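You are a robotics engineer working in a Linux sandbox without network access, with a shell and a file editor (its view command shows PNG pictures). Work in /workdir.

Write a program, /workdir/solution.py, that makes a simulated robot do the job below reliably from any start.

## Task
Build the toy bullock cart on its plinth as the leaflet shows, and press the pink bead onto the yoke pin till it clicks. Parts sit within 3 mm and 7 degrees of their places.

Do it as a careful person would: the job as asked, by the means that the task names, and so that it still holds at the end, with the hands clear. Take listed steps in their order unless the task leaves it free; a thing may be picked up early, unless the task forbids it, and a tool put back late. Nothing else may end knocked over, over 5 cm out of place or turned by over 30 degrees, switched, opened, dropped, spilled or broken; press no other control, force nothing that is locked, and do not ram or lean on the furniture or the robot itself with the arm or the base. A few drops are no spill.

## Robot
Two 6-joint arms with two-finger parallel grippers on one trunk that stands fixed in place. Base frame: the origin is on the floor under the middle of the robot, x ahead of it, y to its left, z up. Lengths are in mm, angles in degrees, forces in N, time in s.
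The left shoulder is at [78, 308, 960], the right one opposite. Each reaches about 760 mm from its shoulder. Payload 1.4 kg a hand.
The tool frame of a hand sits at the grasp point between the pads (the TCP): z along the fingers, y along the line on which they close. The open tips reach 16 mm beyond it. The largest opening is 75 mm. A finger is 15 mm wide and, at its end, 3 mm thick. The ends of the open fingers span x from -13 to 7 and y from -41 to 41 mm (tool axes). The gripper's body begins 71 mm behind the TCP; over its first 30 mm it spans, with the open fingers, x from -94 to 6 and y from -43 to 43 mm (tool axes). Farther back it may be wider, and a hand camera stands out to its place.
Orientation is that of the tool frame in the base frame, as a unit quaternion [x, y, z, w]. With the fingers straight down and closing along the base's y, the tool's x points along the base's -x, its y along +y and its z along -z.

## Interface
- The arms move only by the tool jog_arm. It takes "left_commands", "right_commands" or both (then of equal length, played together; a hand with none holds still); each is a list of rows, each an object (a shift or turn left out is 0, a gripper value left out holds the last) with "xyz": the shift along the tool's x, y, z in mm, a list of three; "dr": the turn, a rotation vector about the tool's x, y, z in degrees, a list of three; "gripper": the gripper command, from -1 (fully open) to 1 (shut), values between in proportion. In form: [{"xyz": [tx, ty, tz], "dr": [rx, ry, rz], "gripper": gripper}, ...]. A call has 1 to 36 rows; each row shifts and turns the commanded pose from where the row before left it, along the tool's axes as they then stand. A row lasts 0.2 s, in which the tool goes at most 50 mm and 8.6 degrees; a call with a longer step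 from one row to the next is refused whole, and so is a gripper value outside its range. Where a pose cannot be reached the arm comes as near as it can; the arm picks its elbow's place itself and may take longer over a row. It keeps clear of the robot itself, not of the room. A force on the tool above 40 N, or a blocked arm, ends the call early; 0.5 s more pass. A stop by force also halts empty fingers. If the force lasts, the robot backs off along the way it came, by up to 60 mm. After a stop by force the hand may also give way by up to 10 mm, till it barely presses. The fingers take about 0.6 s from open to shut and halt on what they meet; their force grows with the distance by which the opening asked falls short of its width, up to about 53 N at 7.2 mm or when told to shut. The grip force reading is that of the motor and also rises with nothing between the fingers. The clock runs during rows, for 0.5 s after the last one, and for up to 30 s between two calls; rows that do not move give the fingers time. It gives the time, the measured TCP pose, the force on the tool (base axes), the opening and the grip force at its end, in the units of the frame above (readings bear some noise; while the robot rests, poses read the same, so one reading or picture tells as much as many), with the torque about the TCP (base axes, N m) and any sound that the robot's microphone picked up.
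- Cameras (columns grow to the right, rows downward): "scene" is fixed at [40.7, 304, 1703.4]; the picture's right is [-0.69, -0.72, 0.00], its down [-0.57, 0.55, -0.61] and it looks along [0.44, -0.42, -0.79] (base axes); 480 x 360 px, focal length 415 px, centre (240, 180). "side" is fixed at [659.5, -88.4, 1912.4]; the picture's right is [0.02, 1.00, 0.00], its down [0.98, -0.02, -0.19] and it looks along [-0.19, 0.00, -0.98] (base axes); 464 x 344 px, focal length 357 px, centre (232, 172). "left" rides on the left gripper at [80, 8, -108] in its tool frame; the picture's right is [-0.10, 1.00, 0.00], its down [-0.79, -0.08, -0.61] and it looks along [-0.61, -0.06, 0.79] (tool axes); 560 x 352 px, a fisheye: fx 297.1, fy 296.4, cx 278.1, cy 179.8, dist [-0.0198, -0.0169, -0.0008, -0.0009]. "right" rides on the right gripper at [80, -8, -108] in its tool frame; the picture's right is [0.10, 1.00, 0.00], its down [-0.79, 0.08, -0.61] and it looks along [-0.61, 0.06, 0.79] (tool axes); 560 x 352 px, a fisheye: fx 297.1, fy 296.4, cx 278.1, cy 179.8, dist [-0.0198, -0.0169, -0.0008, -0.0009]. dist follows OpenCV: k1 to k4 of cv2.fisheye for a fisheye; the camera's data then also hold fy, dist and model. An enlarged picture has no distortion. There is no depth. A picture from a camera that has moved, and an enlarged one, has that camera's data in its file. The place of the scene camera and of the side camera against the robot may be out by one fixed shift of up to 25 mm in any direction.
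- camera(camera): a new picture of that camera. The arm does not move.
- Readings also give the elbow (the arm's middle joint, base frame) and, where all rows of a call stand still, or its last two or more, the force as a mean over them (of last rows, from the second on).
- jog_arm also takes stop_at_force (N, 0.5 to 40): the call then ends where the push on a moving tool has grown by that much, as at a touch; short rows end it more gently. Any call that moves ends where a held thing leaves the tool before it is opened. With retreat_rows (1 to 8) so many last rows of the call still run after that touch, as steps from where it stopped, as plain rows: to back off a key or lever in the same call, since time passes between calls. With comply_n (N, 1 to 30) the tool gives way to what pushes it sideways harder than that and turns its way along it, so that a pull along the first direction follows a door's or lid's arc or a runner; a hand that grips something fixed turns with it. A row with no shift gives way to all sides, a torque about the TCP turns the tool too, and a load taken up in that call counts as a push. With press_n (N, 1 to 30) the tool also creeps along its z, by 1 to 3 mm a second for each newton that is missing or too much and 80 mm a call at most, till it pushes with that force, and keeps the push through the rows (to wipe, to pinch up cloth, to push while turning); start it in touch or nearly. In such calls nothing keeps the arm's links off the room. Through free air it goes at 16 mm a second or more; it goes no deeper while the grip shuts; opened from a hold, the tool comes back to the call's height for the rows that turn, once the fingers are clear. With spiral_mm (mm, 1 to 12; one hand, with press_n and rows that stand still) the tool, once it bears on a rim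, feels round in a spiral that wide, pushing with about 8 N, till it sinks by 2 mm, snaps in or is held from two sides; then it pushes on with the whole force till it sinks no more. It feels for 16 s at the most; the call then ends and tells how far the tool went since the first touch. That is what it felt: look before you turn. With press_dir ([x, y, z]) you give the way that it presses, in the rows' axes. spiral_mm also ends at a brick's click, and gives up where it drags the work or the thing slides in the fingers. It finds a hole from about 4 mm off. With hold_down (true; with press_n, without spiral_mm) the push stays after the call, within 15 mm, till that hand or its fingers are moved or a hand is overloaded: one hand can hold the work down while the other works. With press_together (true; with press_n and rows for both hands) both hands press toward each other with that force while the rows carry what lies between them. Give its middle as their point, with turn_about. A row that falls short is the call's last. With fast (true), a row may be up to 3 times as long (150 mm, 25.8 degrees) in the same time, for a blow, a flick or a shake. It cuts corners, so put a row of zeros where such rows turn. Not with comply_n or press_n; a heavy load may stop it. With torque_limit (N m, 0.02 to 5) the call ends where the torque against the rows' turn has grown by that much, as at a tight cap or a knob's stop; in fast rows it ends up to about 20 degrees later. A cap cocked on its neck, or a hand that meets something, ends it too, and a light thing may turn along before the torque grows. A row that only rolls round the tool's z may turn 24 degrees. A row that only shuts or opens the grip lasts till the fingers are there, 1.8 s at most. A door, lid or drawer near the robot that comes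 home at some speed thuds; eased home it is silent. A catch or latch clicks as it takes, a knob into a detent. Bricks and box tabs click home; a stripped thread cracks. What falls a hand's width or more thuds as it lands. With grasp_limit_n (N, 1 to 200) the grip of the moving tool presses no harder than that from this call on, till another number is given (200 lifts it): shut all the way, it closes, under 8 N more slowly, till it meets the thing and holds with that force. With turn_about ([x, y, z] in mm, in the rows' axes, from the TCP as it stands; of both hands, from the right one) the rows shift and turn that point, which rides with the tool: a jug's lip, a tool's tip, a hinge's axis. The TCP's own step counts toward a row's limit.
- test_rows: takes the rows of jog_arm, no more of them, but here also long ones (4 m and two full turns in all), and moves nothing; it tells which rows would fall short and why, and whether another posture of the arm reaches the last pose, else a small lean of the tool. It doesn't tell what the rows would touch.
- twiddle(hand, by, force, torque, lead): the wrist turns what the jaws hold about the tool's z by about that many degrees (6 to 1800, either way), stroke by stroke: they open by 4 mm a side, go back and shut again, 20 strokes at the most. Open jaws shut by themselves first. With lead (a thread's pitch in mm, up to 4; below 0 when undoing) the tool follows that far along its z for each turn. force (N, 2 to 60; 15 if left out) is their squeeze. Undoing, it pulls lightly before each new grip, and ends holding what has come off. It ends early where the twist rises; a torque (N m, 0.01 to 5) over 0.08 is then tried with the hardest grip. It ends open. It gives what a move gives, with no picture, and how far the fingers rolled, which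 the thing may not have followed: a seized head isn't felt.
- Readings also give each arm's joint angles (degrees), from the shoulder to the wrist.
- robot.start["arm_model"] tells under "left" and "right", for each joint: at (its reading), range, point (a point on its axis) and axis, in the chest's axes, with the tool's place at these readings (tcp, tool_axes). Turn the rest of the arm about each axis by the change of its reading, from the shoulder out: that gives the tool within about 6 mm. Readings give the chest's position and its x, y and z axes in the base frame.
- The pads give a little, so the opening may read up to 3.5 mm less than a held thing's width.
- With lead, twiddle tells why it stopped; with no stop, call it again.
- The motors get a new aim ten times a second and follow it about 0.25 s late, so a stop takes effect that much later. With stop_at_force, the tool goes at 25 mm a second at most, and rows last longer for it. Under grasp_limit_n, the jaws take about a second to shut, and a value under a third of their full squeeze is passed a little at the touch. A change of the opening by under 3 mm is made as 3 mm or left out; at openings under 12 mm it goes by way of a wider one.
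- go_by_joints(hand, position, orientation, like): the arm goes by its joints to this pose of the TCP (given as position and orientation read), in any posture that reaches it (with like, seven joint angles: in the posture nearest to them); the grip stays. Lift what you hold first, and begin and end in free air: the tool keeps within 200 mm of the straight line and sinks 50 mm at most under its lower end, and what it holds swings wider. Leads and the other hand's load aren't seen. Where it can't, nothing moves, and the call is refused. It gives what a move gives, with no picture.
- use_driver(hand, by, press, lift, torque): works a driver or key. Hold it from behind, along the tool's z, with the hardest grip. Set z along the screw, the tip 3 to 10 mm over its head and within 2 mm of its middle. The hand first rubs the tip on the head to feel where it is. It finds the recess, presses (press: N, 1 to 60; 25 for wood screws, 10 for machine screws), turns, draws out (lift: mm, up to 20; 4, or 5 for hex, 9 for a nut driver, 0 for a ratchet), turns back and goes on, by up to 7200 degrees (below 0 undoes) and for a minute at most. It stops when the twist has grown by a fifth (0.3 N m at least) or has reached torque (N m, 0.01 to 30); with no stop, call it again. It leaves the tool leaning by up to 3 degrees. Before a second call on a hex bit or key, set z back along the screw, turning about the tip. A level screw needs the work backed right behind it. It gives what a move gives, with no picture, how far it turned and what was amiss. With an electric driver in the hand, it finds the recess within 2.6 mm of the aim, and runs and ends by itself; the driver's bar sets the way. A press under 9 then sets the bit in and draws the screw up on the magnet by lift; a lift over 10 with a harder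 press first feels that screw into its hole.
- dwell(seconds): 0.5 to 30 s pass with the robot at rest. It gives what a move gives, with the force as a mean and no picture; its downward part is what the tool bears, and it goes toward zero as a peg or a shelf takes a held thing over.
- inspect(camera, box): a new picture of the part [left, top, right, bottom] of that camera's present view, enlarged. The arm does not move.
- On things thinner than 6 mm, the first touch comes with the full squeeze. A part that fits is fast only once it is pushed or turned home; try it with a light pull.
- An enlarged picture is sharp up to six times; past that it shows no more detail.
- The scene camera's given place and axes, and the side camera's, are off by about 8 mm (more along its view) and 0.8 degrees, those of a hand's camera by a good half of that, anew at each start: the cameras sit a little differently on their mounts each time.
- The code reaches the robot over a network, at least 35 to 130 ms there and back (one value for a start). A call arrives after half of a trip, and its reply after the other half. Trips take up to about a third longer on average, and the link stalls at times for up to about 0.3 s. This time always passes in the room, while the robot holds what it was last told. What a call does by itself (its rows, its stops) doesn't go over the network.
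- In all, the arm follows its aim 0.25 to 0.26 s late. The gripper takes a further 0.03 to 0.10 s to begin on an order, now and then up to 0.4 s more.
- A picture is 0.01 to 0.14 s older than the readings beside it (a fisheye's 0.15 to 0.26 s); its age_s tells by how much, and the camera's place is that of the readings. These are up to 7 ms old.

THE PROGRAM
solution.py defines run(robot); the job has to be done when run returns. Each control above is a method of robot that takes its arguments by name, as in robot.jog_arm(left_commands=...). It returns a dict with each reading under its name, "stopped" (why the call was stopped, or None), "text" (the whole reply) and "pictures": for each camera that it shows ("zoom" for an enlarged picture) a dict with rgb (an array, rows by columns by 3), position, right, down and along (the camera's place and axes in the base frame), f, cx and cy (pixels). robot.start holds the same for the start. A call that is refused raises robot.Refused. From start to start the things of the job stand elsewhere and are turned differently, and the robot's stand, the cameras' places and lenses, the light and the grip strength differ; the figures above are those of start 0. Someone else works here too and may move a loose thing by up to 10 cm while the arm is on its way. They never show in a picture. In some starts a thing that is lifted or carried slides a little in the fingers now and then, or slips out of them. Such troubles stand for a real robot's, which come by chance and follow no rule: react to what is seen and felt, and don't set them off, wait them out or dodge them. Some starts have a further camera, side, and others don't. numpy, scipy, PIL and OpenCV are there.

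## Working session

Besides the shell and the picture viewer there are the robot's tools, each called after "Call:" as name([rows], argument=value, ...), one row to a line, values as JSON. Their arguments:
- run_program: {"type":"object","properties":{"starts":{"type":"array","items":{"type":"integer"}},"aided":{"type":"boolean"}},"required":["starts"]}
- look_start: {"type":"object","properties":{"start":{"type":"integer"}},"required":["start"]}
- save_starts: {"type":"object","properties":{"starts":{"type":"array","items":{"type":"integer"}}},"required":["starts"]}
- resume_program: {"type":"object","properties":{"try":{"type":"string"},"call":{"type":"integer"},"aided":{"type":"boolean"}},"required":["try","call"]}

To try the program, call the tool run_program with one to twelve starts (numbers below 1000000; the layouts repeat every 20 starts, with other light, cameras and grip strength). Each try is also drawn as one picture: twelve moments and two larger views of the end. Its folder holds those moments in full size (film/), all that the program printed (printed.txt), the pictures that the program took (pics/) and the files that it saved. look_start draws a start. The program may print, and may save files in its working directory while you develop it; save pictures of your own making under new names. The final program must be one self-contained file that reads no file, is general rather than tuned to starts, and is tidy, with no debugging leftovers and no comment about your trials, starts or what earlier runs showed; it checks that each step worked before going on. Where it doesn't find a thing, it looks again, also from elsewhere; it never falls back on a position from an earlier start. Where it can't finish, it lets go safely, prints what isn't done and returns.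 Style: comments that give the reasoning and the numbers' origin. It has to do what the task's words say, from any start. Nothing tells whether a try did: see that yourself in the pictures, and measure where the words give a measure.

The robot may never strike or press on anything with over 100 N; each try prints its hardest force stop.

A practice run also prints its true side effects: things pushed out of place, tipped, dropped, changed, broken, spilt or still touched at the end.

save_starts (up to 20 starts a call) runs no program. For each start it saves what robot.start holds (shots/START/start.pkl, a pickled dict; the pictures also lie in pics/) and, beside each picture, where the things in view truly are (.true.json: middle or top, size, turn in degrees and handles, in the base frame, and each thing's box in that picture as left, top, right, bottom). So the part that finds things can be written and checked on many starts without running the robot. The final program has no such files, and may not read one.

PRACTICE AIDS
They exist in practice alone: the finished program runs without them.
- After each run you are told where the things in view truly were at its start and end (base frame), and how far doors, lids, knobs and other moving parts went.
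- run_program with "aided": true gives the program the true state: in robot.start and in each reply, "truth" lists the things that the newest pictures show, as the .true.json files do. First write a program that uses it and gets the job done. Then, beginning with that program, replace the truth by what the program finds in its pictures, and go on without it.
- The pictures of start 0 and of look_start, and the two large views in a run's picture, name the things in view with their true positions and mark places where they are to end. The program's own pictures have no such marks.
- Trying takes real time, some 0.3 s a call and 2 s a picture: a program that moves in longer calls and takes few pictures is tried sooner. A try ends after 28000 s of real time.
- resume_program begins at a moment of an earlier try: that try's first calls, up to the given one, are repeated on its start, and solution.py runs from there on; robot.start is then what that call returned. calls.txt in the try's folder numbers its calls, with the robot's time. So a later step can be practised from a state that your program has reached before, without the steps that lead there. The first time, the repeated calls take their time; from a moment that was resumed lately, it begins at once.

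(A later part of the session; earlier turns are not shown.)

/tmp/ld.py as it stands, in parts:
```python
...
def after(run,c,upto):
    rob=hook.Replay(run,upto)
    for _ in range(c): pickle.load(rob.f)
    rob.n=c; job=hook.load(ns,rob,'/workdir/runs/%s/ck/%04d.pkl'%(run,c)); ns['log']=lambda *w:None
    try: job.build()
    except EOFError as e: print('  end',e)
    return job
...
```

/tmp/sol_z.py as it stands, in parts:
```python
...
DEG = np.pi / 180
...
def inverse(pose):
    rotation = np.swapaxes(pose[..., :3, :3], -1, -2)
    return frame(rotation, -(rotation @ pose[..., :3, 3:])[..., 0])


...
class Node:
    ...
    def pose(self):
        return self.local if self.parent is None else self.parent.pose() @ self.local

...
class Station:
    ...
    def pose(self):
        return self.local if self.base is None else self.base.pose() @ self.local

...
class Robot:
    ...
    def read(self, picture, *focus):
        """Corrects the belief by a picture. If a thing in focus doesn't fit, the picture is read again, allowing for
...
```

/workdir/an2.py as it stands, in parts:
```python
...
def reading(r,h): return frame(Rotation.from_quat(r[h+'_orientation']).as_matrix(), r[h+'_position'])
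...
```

```bash
cd /workdir && cat /tmp/ld.py; cat > /tmp/a.py <<'E'
exec(open('/tmp/ld.py').read())
np.set_printoptions(suppress=True,linewidth=200,precision=1)
for upto in (323,324,326,329,336,337,339,340,342):
    job=after('031_start20',322,upto)
    h=job.hands[0]
    print(upto,'err',np.r_[h.errors[:3]/DEG,h.errors[3:6]],np.r_[h.errors[6:9]/DEG,h.errors[9:]],'pose',h.pose()[:3,3],'read',h.reading[:3,3], 'bed',job.world.bed.pose()[:3,3], None if h.held is None else (inverse(h.held.local)[:3,3], h.held.local[:3,2].round(2)))
E
python /tmp/a.py 2>&1 | grep -v "^\["
```

```text
import sys,os; sys.path.insert(0,'/workdir')
import dev,hook,pickle,numpy as np,time,cv2
ns=dev.load(); globals().update(ns)
np.set_printoptions(suppress=True,linewidth=200,precision=2,legacy='1.25')
class R:
    class Refused(Exception): pass
def ck(run,n): return hook.load(ns,R(),'/workdir/runs/%s/ck/%04d.pkl'%(run,n))
def replies(run):
    f=open('/workdir/runs/%s/replies.pkl'%run,'rb'); out=[]
    try:
        while True: out.append(pickle.load(f))
    except Exception: return out
def after(run,c,upto):
    rob=hook.Replay(run,upto)
    for _ in range(c): pickle.load(rob.f)
    rob.n=c; job=hook.load(ns,rob,'/workdir/runs/%s/ck/%04d.pkl'%(run,c)); ns['log']=lambda *w:None
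    try: job.build()
    except EOFError as e: print('  end',e)
    return job
def nearest(job,hand,without=None,n=3,joints=None):
    room=Room(job.world,without); q=hand.joints if joints is None else joints
    c,r=job.balls(hand,q[None],hand.width); g=np.array([room.gaps(c[:,k:k+1],r[k:k+1])[0] for k in range(len(HAND_BALLS)+6)])
    for k in np.argsort(g)[:n]: print('   ball',HAND_BALLS[k].round() if k<len(HAND_BALLS) else 'arm%d'%(k-len(HAND_BALLS)),'at',c[0,k].round(),'gap %.1f'%g[k])
  end 
323 err [ 0.   3.7  1.1  4.6  8.9 -5.1] [-0.   0.  -0.   0.  -0.  -0.1] pose [540.3 394.5 819.6] read [535.7 385.7 824.8] bed [435.8 -19.2 807.1] None
  end 
324 err [-0.1  3.7  1.1  4.4  8.  -4.9] [ -2.2   0.3   0.1  -0.9 -14.4   2.9] pose [539.1 379.2 822.8] read [535.7 385.7 824.8] bed [435.8 -19.2 807.1] None
  end 
326 err [-0.1  3.7  1.1  4.3  7.9 -4.8] [ -2.1   0.1   0.4  -2.2 -11.6   4.5] pose [543.9 382.6 775.7] read [541.9 386.3 776. ] bed [435.8 -19.3 807.1] None
  end 
329 err [-0.1  3.7  1.1  4.3  7.8 -4.8] [ -2.    0.    0.3  -1.8 -13.5   4.2] pose [541.8 374.8 768.8] read [539.4 380.4 769.4] bed [435.8 -19.3 807.1] None
  end 
336 err [-0.1  3.7  1.1  4.3  7.8 -4.8] [ -1.7   0.    0.2  -1.6 -11.5   3.6] pose [541.  376.4 769.2] read [538.2 380.1 770.4] bed [435.8 -19.3 807.1] (array([ 0.3,  3.6, 20.6]), array([ 0.3,  0. , -0.9]))
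  end 
337 err [-0.1  3.7  1.1  4.3  7.8 -4.8] [-1.5  0.   0.2 -1.3 -9.8  3. ] pose [534.8 375.8 793.9] read [531.8 377.7 795.7] bed [435.8 -19.3 807.1] (array([ 0.3,  3.6, 20.6]), array([ 0.3,  0. , -0.9]))
  end 
339 err [-0.1  3.7  1.1  4.3  7.8 -4.8] [-0.   0.   0.  -0.  -0.1  0. ] pose [372.2 -11.  856.3] read [367.9 -18.7 861. ] bed [435.8 -19.3 807.1] (array([ 0.3,  3.6, 20.6]), array([ 0.3,  0. , -0.9]))
  end 
340 err [-0.   3.8  1.2  3.6  7.7 -5. ] [ 2.   0.8  0.2  4.4 11.1 -3.9] pose [375.9   0.1 852.1] read [367.9 -18.7 861. ] bed [434.7 -20.6 807.1] (array([ 1.3,  5.3, 20.4]), array([ 0.5,  0.1, -0.9]))
  end 
342 err [ 0.   3.8  1.2  3.6  7.7 -5.1] [ 2.6  0.9  0.4  4.4 10.4 -3.7] pose [375.8  -0.4 851.5] read [367.8 -18.5 860.3] bed [435.  -20.8 807.2] (array([ 2.1,  7.5, 14.8]), array([ 0.5,  0.1, -0.9]))
```

```bash
cd /workdir && cat src/b_parts.py | cut -c1-200 | sed -n 1,202p | grep -v '^$' | head -150
```

```text
# ---------------------------------------------------------------- what things look like
# Sizes in mm, measured in enlarged pictures of the parts.
# Usual colour (RGB), and how much brightness and hue vary with the light (as logarithms).
PAINTS = {
    'unknown': (90, 90, 90, 1.2, 0.6),
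    'table': (82, 102, 119, 0.4, 0.1),
    'tray': (157, 119, 79, 0.3, 0.09),
    'maroon': (84, 42, 34, 0.35, 0.15),
    'black': (30, 22, 20, 0.5, 0.17),
    'hole': (50, 26, 13, 0.5, 0.4),
    'peg': (165, 128, 86, 0.35, 0.11),
    'orange': (215, 113, 44, 0.25, 0.2),
    'red': (130, 42, 28, 0.35, 0.28),
    'yellow': (160, 118, 33, 0.35, 0.27),
    'green': (50, 92, 49, 0.35, 0.2),
    'blue': (49, 69, 119, 0.35, 0.2),
    'pink': (176, 68, 107, 0.35, 0.2),
    'white': (186, 175, 159, 0.3, 0.08),
    'paper': (180, 170, 159, 0.3, 0.08),
    'brass': (100, 80, 42, 0.5, 0.22),
    'skin': (145, 85, 50, 0.3, 0.15),
    'grey': (66, 63, 62, 0.6, 0.08),
}
PAINT_NUMBER = {name: number for number, name in enumerate(PAINTS)}
TABLE_TOP = 740
TRAY_HEIGHT = 16
PLINTH_HALF = np.array([138, 64])
SLAB, POST_TOP = ~15.50, ~66.00          # heights of the plinth's top and of its posts
POCKET_X, POCKET_Y, POCKET_FLOOR = ~62.00, ~38.00, ~9.50
BED_X = ~-71.60                        # where the middle of the bed lies on the plinth
PEG_X = ~51.40                         # the plinth's pegs, from the middle of the bed
DECK, DECK_HALF = ~8.98, np.array([60, 30])       # thickness of the bed, and half its length and width
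STAKE_X, STAKE_Y, RIDER_X = ~43.98, ~22.50, ~22.01
AXLE_Z, PIN_Y = ~-7.65, ~59.42            # the axle's height, and the cross holes in it
HUB, BOLSTER = ~9.90, ~30.08             # half the length of a hub, and of the block that it rests against
YOKE_X, POLE_TOP, SEAT_TOP = ~165.10, ~8.35, ~14.24
STAKE_TOP = ~39.83
BACK = ~47.55                          # height of the axis of a bullock's body
def peg(length, radius=2.5):
    """The profile of a peg with a pointed end, up to the shoulder at height 0."""
    return [(0, -length, 'peg'), (~1.38, -length, 'peg'), (radius, ~1.46 - length, 'peg'), (radius, 0, 'peg')]
def plinth_shape():
    (long, wide), half_x, half_y = PLINTH_HALF, ~35.50, ~13.50
    back, front = POCKET_X - half_x, POCKET_X + half_x
    solids = [box('maroon', (-long, back), (-wide, wide), (0, SLAB)), box('maroon', (front, long), (-wide, wide), (0, SLAB)),
              box('maroon', (back, front), (-wide, wide), (0, POCKET_FLOOR))]
    for ys in ((-wide, -POCKET_Y - half_y), (half_y - POCKET_Y, POCKET_Y - half_y), (POCKET_Y + half_y, wide)):
        solids.append(box('maroon', (back, front), ys, (POCKET_FLOOR, SLAB)))
    for side, zs in itertools.product((1, -1), ((~0.08, ~1.70), (~10.88, ~12.29))):       # lines of the painted band
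        solids.append(box('peg', (-135, 135), (side * wide, side * (wide + 0.05)), zs))
    for x in (BED_X - PEG_X, BED_X + PEG_X):
        solids.append(Lathe('black', [(~9.19, SLAB), (~7.63, ~21.39), (~5.84, ~39.26), (~7.64, ~58.57), (~7.95, POST_TOP),
                                      (2.6, POST_TOP), (2.6, ~73.13, 'peg'), (1.5, 74.7, 'peg'), (0, 74.7, 'peg')], shift(x, 0, 0)))
    solids.append(Lathe('black', [(~6.29, SLAB), (~4.41, ~22.24), (~2.87, ~38.53), (~4.60, ~58.88), (~5.61, POST_TOP), (0, POST_TOP)],
                        shift(BED_X + YOKE_X, 0, 0)))
    return Shape(solids, 1.5, 3)
def bed_shape():
    (long, wide), pole, block, seat, stub, pin = DECK_HALF, ~5.12, ~7.51, ~3.01, ~4.87, ~2.46
    solids = [box('orange', (-long, long), (-wide, wide), (0, DECK)),
              box('orange', (long, 234 - long), (-pole, pole), (0, POLE_TOP)),
              box('maroon', (-block, block), (-BOLSTER, BOLSTER), (~-15.82, 0)),
              box('peg', (YOKE_X - seat, YOKE_X + seat), (-seat, seat), (POLE_TOP, SEAT_TOP)),
              Lathe('peg', [(pin, SEAT_TOP), (pin, ~23.26), (1.6, 25), (0, 25)], shift(YOKE_X, 0, 0))]
    for side in (1, -1):
        solids += [Lathe('peg', [(stub, BOLSTER), (stub, ~68.39), (3, 71), (0, 71)], along(side * Y, (0, 0, AXLE_Z))),
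                   mouth((0, side * PIN_Y, AXLE_Z + stub - 0.1), ~2.08)]
        solids += [mouth((x, y, DECK), ~2.91) for x, y in ((side * PEG_X, 0), (side * RIDER_X, 0), (0, side * STAKE_Y),
                                                        (STAKE_X, side * STAKE_Y), (-STAKE_X, side * STAKE_Y))]
    return Shape(solids)
def wheel_shape():
    inner, side, tyre, outer, bore, nose, belly = ~33.83, ~3.97, ~2.99, ~41.34, ~6.40, ~8.27, ~10.69
    shoulder, lip = ~2.41, ~40.26
    solids = [Lathe('red', [(inner, -side), (lip, -side), (outer, -tyre), (outer, tyre, 'black'), (lip, side), (inner, side),
                            (inner, -side)]),
              Lathe('green', [(bore, -HUB), (nose, -HUB), (belly, -shoulder), (belly, shoulder), (nose, HUB), (bore, HUB),
                              (bore, -HUB)])]
    for angle in np.arange(8) * 45 * DEG:
        way = np.array([np.cos(angle), np.sin(angle), 0])
        solids.append(rod('yellow', 10 * way, inner * way, ~2.17))
    return Shape(solids, 1.5)
def linchpin_shape():
    pin, length, top = ~1.88, ~10.96, ~18.18
    return Shape([Lathe('brass', [(0, -length), (~0.42, -length), (pin, ~-9.94), (pin, 0), (~4.73, 0), (~5.62, ~1.41), (~5.93, ~13.45),
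                                  (~3.97, top), (0, top)])], 0.6, 1.5)
def stake_shape(paint):
    return Shape([Lathe(paint, peg(9) + [
        (~5.78, 0), (~5.82, ~3.99), (~4.70, ~7.69, 'black'), (~5.61, ~11.70), (~5.86, ~26.07), (~4.90, ~31.95), (~5.48, ~35.53, 'black'),
        (~5.53, ~35.59), (~6.02, STAKE_TOP), (~2.39, STAKE_TOP), (~2.59, ~48.97, 'peg'), (~0.62, 52, 'peg'), (0, 52, 'peg')])], 0.8, 2)
def churn_shape():
    return Shape([Lathe('blue', peg(9) + [
        (~7.89, 0), (~12.12, ~5.63), (~13.70, ~13.89), (~13.38, ~16.99, 'white'), (~12.13, ~21.99), (~5.98, ~30.43), (~6.81, ~35.01),
        (~9.11, ~39.53), (~9.47, ~45.95), (0, 47)])])
def driver_shape():
    top = ~64.45
    return Shape([Lathe('white', peg(9) + [
        (~10.92, 0), (~11.96, ~5.98), (~10.42, ~20.04), (~10.28, ~23.86, 'pink'), (~10.98, ~34.04), (~4.96, ~40.92), (~7.18, ~43.78, 'skin'),
        (~7.97, ~53.33, 'skin'), (~8.98, ~53.08, 'pink'), (~12.15, ~57.24, 'pink'), (~9.76, top, 'pink'), (0, top, 'pink')])])
def bead_shape():
    top = ~19.07
    return Shape([Lathe('pink', [(0, 0), (~2.69, 0, 'hole'), (~6.39, 0), (~7.58, ~3.48), (~7.47, ~13.99), (~6.07, ~15.77), (~3.43, top),
                                 (0, top)])], 0.6, 1.5)
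def rail_shape():
    return Shape([box('green', (-56, 56), (-6, 6), (0, 8))] + [mouth((x, 0, 8), ~2.75) for x in (-STAKE_X, 0, STAKE_X)])
def yoke_shape():
    long, wide, high, hole = ~57.81, ~5.70, ~6.67, ~3.33
    return Shape([box('blue', (-long, long), (-wide, wide), (0, high)), box('hole', (-hole, hole), (-hole, hole), (high, high + 0.04))])
def bullock_shape():
    long, wide, base = ~34.40, ~13.03, ~6.64
    solids = [box('green', (-long, long), (-wide, wide), (0, base)),
              Lathe('white', [(0, ~-37.72), (~7.62, ~-36.77), (~12.35, ~-31.29), (~13.70, ~-17.76), (~14.11, ~-15.85, 'yellow'),
                              (~14.15, ~2.20, 'red'), (~13.64, ~4.06, 'yellow'), (~13.68, ~17.03), (~12.15, ~24.72), (0, ~37.16)],
                    along(X, (0, 0, BACK))),
              ball('white', (~13.16, 0, ~62.35), ~7.78),
              rod('white', (~20.85, 0, ~49.59), (~45.58, 0, ~54.70), ~7.92, ~7.30),
              Lathe('white', [(0, ~-1.93), (~3.97, 0), (~8.46, ~7.07), (~5.07, ~23.40), (~4.36, ~27.40, 'black'), (0, 24, 'black')],
                    along((1, 0, ~-0.62), (~44.94, 0, ~60.72))),
              rod('black', (~-39.39, 0, ~49.51), (~-39.58, 0, ~25.95), 1.3)]
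    for side in (1, -1):
        horn = [(~48.12, side * ~4.40, ~62.57), (~48.11, side * ~10.83, ~68.79), (~48.07, side * ~11.20, ~77.50), (~49.17, side * ~6.34, 85)]
        solids += [rod('orange', horn[i], horn[i + 1], 2.6 - 0.6 * i, 2 - 0.6 * i) for i in range(3)]
        solids += [Lathe('white', [(~3.75, base), (~3.55, ~10.47, 'black'), (~2.95, ~19.56), (~5.59, 42)], shift(x, side * ~6.98, 0))
                   for x in (~19.90, ~-24.00)]
    return Shape(solids, 1.3)
# The trays: origin in the middle of the top; x runs from the near edge to the far one.
LEFT_HOLES = [(~-110.05, ~65.11), (~-110.04, ~0.04)]
RIGHT_HOLES = [(~-85.12, ~-49.90), (~-85.26, ~-108.16)]
BED_AT = (65, 60, 20)
WHEELS_AT = [(-50, 65.5, 29.2), (-50, -59.5, 29.2)]
STAKES_AT = [(x, y, 0) for x in (-105.5, -55.5) for y in (105, 55, 5)]       # the first and the last are yellow
RAILS_AT = [(-0.5, 63, 8), (44.5, 63, 8)]
YOKE_AT = (89.5, 63.5, 8)
TRAY_HALF = np.array([140, 135])
def tray_shape(holes, radius, battens):
    return Shape([box('tray', *np.outer(TRAY_HALF, (-1, 1)), (-TRAY_HEIGHT, 0))] + [mouth((x, y, 0), radius) for x, y in holes]
                 + [box('tray', xs, (y - 3, y + 3), (0, height)) for xs, y, height in battens], 2, 4)
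def left_tray_shape():
    return tray_shape(LEFT_HOLES, ~2.48, [((~29.78, ~100.30), y, BED_AT[2]) for y in (~26.59, ~97.05)])
def right_tray_shape():
    return tray_shape(RIGHT_HOLES, ~3.26, [((~-18.69, ~108.78), y, YOKE_AT[2]) for y in (~40.96, ~85.80)])
# A finger in tool axes, with its pad at y = 0. Each level is z, then the spans in x and in y.
FINGER = np.array([(-71, -85, 7, 3, 23), (-56.2, -69.3, 8.5, 3.2, 22.5), (-12.8, -31.8, 8, 0.85, 5.9), (14.6, -7.2, 7, 0, 2.4),
                   (16, -3.4, 4.7, 0, 1.8)])
def finger_spans(z):
    return [np.interp(z, FINGER[:, 0], span) for span in FINGER.T[1:]]
def finger_shape(side):
    rings = [[(x, side * y, level[0]) for x in level[1:3] for y in level[3:]] for level in FINGER]
    return Shape([Block('grey', low + high) for low, high in zip(rings, rings[1:])], 1, 3)
def palm_shape():
    """The gripper's body, with the camera on its stalk and the motor that rolls it."""
    return Shape([box('grey', (-94, 6), (-50, 50), (-90, -71)), rod('grey', (-44, 0, -90), (-44, 0, -200), 29),
```

```bash
cd /workdir && sed -n 548,562p runs/031_start20/log.txt | cut -c1-220;  sed -n 612,652p runs/031_start20/log.txt | cut -c1-220; echo; sed -n 366,392p runs/031_start53/log.txt | cut -c1-220;  sed -n 480,530p runs/031_start53/log.txt | cut -c1-220
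```

```text
[414 686/1426]     look left j0 linch 0.84
[414 686/1426]       trim [[0.4, 2.2, 1.3]] [ 0.   -0.43  0.    0.    0.8   0.8 ] False
[415 688/1427]       trim [[-2.0, 0.9, -4.0]] [0.   0.52 0.03 0.   0.51 0.  ] False
[416 689/1428]       trim [[2.5, 0.7, 4.6]] [ 0.03 -0.77 -0.01  0.    0.    0.  ] False
[417 690/1429]       trim [[0.7, -0.2, 1.2]] [0. 0. 0. 0. 0. 0.] True
[417 690/1429]   grasp error [ 0.7 -0.6 -1.1] [ 0.1  0.5 -3.2]
[418 692/1431]   width 10.5
[419 693/1433] fit linchpin at [377. -32. 804.] z [ 0.27  0.13 -0.95] q [-60.  42.  87.  49.  22.  99.]
[421 702/1445]     look left j0 bed 0.43 linch 0.78
[421 702/1445]    miss [[-22.75, 13.64, 45.83]] was [[-10.0, 7.4, 45.6]] [1.4 4.9 1.9] sd [2.22 3.54 1.78]
[422 709/1455]    views 22 [(10.8, [0.24, 0.89, -0.39]), (11.3, [0.21, 0.8, -0.56]), (11.4, [0.25, 0.94, -0.21])] took [ 0.24  0.89 -0.39]
[423 709/1457]     look right j0 bed 0.45 linch 0.59
[423 709/1457]    miss [[-25.3, 12.3, 38.47]] was [[-25.5, 13.4, 43.6]] [-0.2  5.9  1.8] sd [2.03 3.71 0.69]
[424 712/1461]       held up [-1.   1.1 -0.6 -4.5 -3.8  0.4]
[426 714/1464] TROUBLE something holds the left arm up
[463 778/1551]     look left j0 linch 0.74
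[465 781/1554]     look left j0 linch 0.74
[465 781/1554]       trim [[-2.0, 2.6, -1.8]] [0.   0.44 0.   0.   0.68 1.63] False
[466 782/1556]       trim [[-1.3, 1.4, -1.3]] [0.   0.29 0.   0.   0.35 0.96] False
[467 783/1557]       trim [[-0.9, 0.1, -1.5]] [0. 0. 0. 0. 0. 0.] True
[467 783/1557]   grasp error [1.2 0.9 1.1] [ 0.   0.7 -2.6]
[468 785/1558]   width 10.5
[469 786/1560] fit linchpin at [377. -30. 804.] z [ 0.66  0.11 -0.75] q [-58.  33. 100.  24.  41. -55.]
[471 790/1567]     look left j1 bed 0.41 linch 0.76
[471 790/1567]    miss [[-10.53, 11.09, 44.48]] was [[-0.1, 6.3, 46.8]] [ 2.2  3.9 -0.5] sd [1.81 2.33 0.56]
[472 797/1578]    views 29 [(8.9, [0.21, 0.8, -0.56]), (9.1, [-0.0, 0.92, -0.39]), (9.2, [0.24, 0.89, -0.39])] took [ 0.21  0.8  -0.56]
[473 797/1580]     look right j3 bed 0.41 linch 0.77 wheel 0.30
[473 797/1580]    miss [[-13.44, 11.03, 46.77]] was [[-11.5, 12.8, 44.2]] [-0.1  2.3  0.4] sd [2.71 2.39 1.73]
[474 800/1584]       held up [ 0.1  2.   0.9 -2.9 -4.2 -1.2]
[476 802/1588] TROUBLE something holds the left arm up
[477 803/1589] CHECKPOINT 477 2
[477 803/1591] fit linchpin at [376. -31. 804.] z [ 0.61  0.25 -0.75] q [-59.  39.  90.  39.  43. -77.]
[480 811/1603]     look left j0 tray 0.28 bed 0.45 linch 0.76 wheel 0.40
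[480 811/1603]    miss [[0.73, 6.87, 46.06]] was [[7.8, 6.9, 47.5]] [ 2.6 -0.7 -1. ] sd [1.46 1.46 0.48]
[481 817/1613]    views 19 [(9.6, [-0.0, 0.71, -0.71]), (9.6, [0.24, 0.89, -0.39]), (9.8, [-0.24, 0.89, -0.39])] took [-0.    0.71 -0.71]
[482 817/1615]     look right j0 bed 0.53 bead 0.44 linch 0.77 wheel 0.16
[482 817/1615]    miss [[1.79, 9.79, 45.36]] was [[1.4, 6.7, 46.4]] [ 2.2 -0.9 -0.7] sd [1.77 0.87 0.51]
[483 819/1618]       trim [[-7.3, 2.7, -32.0]] [ 0.    2.53  0.71 -1.01 -1.63  0.  ] False
[484 821/1620]       nudge blocked [-0.1  2.3  0.6 -0.5 -2.2  0. ]
[486 821/1623]     look left j0 tray 0.33 bed 0.45 linch 0.82 wheel 0.37
[486 821/1623]    miss [[2.03, 9.47, 45.65]] was [[3.9, 11.6, 46.0]] [ 4.4 -1.5  0.7] sd [1.79 0.9  0.32]
[487 821/1626]     look right j1 bed 0.75 linch 0.73 wheel 0.26
[487 821/1626]    miss [[5.35, 14.15, 48.81]] was [[2.0, 9.5, 45.6]] [ 1.5 -1.6  2.5] sd [2.46 1.16 1.17]
[488 827/1633]    views 17 [(12.2, [0.24, 0.95, -0.19]), (12.4, [-0.01, 0.98, -0.18]), (12.7, [0.23, 0.9, -0.37])] took [ 0.24  0.95 -0.19]
[489 827/1635]     look right j0 bed 0.51 bead 0.16 linch 0.79 wheel 0.23
[489 827/1635]    miss [[3.93, 14.52, 46.98]] was [[5.8, 14.3, 48.9]] [ 1.5 -2.2  3.4] sd [2.3  0.96 0.3 ]
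[490 829/1639]       trim [[-10.9, 5.4, -34.7]] [ 0.    2.33  1.16 -0.44 -2.34  0.  ] False
[491 831/1641]       nudge blocked [ 0.   2.2  0.9 -0.2 -2.5  0.1]
[493 831/1644]     look left j1 bed 0.57 linch 0.79 wheel 0.23
[493 831/1644]    miss [[5.43, 15.67, 47.45]] was [[6.5, 14.1, 47.5]] [ 6.4  1.4 -1.7] sd [2.79 1.13 0.5 ]
[494 831/1648]     look right j0 bed 0.38 bead 0.16 linch 0.85 wheel 0.22
[494 831/1648]    miss [[5.24, 16.17, 46.96]] was [[5.4, 15.7, 47.4]] [ 6.1  1.  -1.8] sd [2.83 0.84 0.29]
[495 835/1652]       held up [ 0.6  1.   0.7  1.2 -5.3  0.2]
[497 838/1655] TROUBLE something holds the left arm up
[497 838/1655] TROUBLE giving up on linchpin
[498 839/1660] fit linchpin at [434. 278. 756.] z [ 0.19  0.63 -0.75] q [-18.  32. 113.  33.  40. -91.]

[264 454/993]     look left j0 linch 0.73
[264 454/993]       trim [[-5.7, -5.3, -3.5]] [-0.03  0.    1.33  0.   -0.27  0.  ] False
[265 455/996]       trim [[-1.0, 0.5, 0.4]] [0. 0. 0. 0. 0. 0.] True
[266 455/997]     look left j0 linch 0.72
[266 455/997]       trim [[-1.2, 0.8, -0.5]] [0. 0. 0. 0. 0. 0.] True
[266 455/997]   grasp error [-0.8  1.3  0.3] [-1.1 -2.5  0.2]
[267 457/999]   width 10.1
[268 459/1002] fit linchpin at [340.  73. 804.] z [ 0.29  0.19 -0.94] q [-57.  25. 116.  39.  20.  95.]
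[271 472/1029]     look left j0 bed 0.80 linch 0.71
[271 472/1029]    miss [[-7.07, -0.32, 27.6]] was [[-4.5, 1.6, 30.2]] [-5.7 -2.4  0.4] sd [1.15 2.41 1.43]
[272 479/1043]    views 27 [(10.6, [0.24, 0.89, -0.39]), (10.7, [-0.18, 0.68, -0.71]), (10.7, [0.21, 0.8, -0.56])] took [ 0.24  0.89 -0.39]
[273 479/1044]     look right j0 bed 0.69 linch 0.68
[273 479/1044]    miss [[-7.93, 0.26, 30.13]] was [[-7.6, -0.7, 27.2]] [-5.6 -2.1  0.3] sd [1.07 2.58 0.44]
[274 481/1047] TROUBLE there is no room for the hand as the linchpin sits in it
[275 482/1049] CHECKPOINT 275 3
[275 482/1050] fit linchpin at [340.  72. 803.] z [ 0.22  0.38 -0.9 ] q [-58.  41.  93.  59.  23.  61.]
[278 490/1066]     look left j0 bed 0.81 linch 0.70
[278 490/1066]    miss [[-0.26, 14.58, 45.94]] was [[-0.6, 12.1, 47.3]] [ 3.   2.  -0.5] sd [6.   1.31 1.48]
[279 497/1081]    views 12 [(10.9, [0.25, 0.94, -0.21]), (10.9, [-0.0, 0.98, -0.21]), (11.8, [-0.21, 0.8, -0.56])] took [ 0.25  0.94 -0.21]
[280 497/1083]     look right j0 bed 0.63 linch 0.85
[280 497/1083]    miss [[-1.71, 13.41, 47.07]] was [[-1.3, 13.1, 45.7]] [ 1.2  3.4 -0.3] sd [5.22 1.52 0.41]
[281 499/1087]       held up [ 0.   2.1  0.5 -0.8 -4.5 -0. ]
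[283 501/1093] TROUBLE something holds the left arm up
[284 503/1098] fit linchpin at [443. 380. 756.] z [-0.02 -0.41 -0.91] q [ 27.  52.  83.  59. -20. -61.]
[286 512/1118]     look left j0 tray 0.78 linch 0.74
[286 512/1118]    miss [[-0.94, 0.82, 32.35]] was [[-3.6, 1.7, 31.0]] [ 2.6  1.4 -0.5] sd [1.17 1.07 1.76]
[287 516/1125]    views 20 [(10.1, [0.23, 0.89, -0.4]), (10.2, [0.45, 0.8, -0.4]), (10.3, [0.58, 0.59, -0.57])] took [ 0.23  0.89 -0.4 ]
[346 611/1314]    opening 4.0 [ 0.07 -0.01  0.02  0.03]
[348 616/1321]     look left j0 linch 0.83
[350 619/1325]     look left j0 linch 0.70
[350 619/1325]       trim [[-1.4, -2.6, -5.0]] [ 0.    0.    1.41 -1.29 -0.56  0.  ] False
[351 620/1327]       trim [[0.2, 0.5, -0.3]] [0. 0. 0. 0. 0. 0.] True
[351 620/1327]   grasp error [-0.5 -0.3  0.2] [-0.6 -0.8  0.3]
[352 622/1328]   width 10.1
[353 624/1331] fit linchpin at [337.  71. 804.] z [ 0.27  0.17 -0.95] q [-56.  25. 114.  41.  18.  95.]
[356 636/1350]     look left j0 bed 0.78 linch 0.85
[356 636/1350]    miss [[-4.75, -3.04, 27.54]] was [[-2.0, -1.6, 29.2]] [-1.   2.3  0.2] sd [1.45 2.14 1.67]
[357 642/1359]    views 27 [(9.9, [0.21, 0.8, -0.56]), (9.9, [0.24, 0.89, -0.39]), (10.2, [-0.0, 0.92, -0.39])] took [ 0.21  0.8  -0.56]
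[358 642/1360]     look right j0 bed 0.79 linch 0.87
[358 642/1360]    miss [[-4.94, -2.96, 28.85]] was [[-4.7, -3.0, 27.5]] [-1.8  2.4  0.1] sd [1.46 2.06 0.4 ]
[359 644/1363]       trim [[-1.8, 1.3, -14.4]] [ 0.    1.27  0.   -0.9  -0.25  0.  ] False
[360 646/1365]       trim [[-0.8, 0.5, -5.6]] [ 0.   -0.    0.   -0.37 -0.15  0.  ] False
[361 647/1366]       trim [[-1.7, 0.7, -5.6]] [ 0. -0.  0.  0.  0.  0.] True
[362 647/1368]     look left j0 bed 0.77 linch 0.78
[362 647/1368]    miss [[0.54, 1.52, 16.5]] was [[0.7, 1.7, 16.7]] [-0.   0.4  0.1] sd [0.68 0.33 0.46]
[363 647/1370]     look right j0 bed 0.78 linch 0.83
[363 647/1370]    miss [[0.53, 1.52, 16.33]] was [[0.5, 1.5, 16.5]] [-0.   0.5  0.1] sd [0.7  0.28 0.31]
[364 652/1376]    views 28 [(9.3, [-0.26, 0.94, -0.21]), (10.6, [-0.25, 0.89, -0.39]), (10.8, [-0.22, 0.8, -0.56])] took [-0.26  0.94 -0.21]
[365 652/1379]     look right j0 bed 0.57 linch 0.85
[365 652/1379]    miss [[1.02, 2.1, 16.83]] was [[1.1, 1.9, 16.7]] [0.2 0.4 0.1] sd [0.95 0.42 0.23]
[365 652/1379]       trim [[-2.1, 1.1, -5.8]] [ 0.    0.   -0.04  0.   -0.38  0.09] False
[366 654/1381]       trim [[-2.9, 5.6, -7.2]] [ 0.    0.    0.58 -0.    0.23  0.  ] False
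[367 655/1382]       trim [[0.7, -1.4, -3.6]] [-0.03 -0.    0.   -0.73  0.    0.  ] False
[368 656/1385]       trim [[-2.3, 2.0, -4.2]] [ 0.   -0.    0.    0.   -0.29 -1.99] False
[369 658/1386]       trim [[-0.6, 2.1, -3.7]] [ 0.   -0.    0.03  0.    0.22  0.05] False
[370 659/1388]       trim [[-0.9, 2.5, -4.6]] [ 0.    0.    0.    0.    0.21 -0.47] False
[372 662/1392]    stabbed [[0.6, 0.71, 0.7]] lag [-0.1  1.4  0.7 -0.5  0.1 -0.5]
[373 662/1394]     look left j0 bed 0.80 linch 0.83
[373 662/1394]    miss [[-0.43, 0.62, 1.41]] was [[0.4, 0.6, 1.6]] [0.5 0.8 2.7] sd [0.4  0.33 0.89]
[374 662/1397]     look right j0 bed 0.61 linch 0.64
[374 662/1397]    miss [[-0.4, 0.81, 0.48]] was [[-0.4, 0.6, 1.4]] [1.3 1.5 2.7] sd [0.44 0.25 0.27]
[377 667/1402]     look left j0 bed 0.82 linch 0.83
[377 667/1402]    miss [[0.38, 0.01, 0.55]] was [[-0.0, 0.0, 0.2]] [-0.3 -3.9  2.7] sd [0.3  0.31 1.13]
[378 667/1404]     look right j0 bed 0.55 linch 0.81
[378 667/1404]    miss [[0.16, -0.26, -0.35]] was [[0.4, 0.0, 0.5]] [-0.7 -3.1  2.7] sd [0.24 0.2  0.26]
[378 667/1404] CHECKPOINT 378 5
[380 671/1409]     look left j0 bed 0.78 wheel 0.71 plint 0.77 linch 0.80 wheel 0.77 linch 0.86
[382 684/1419] DONE
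```

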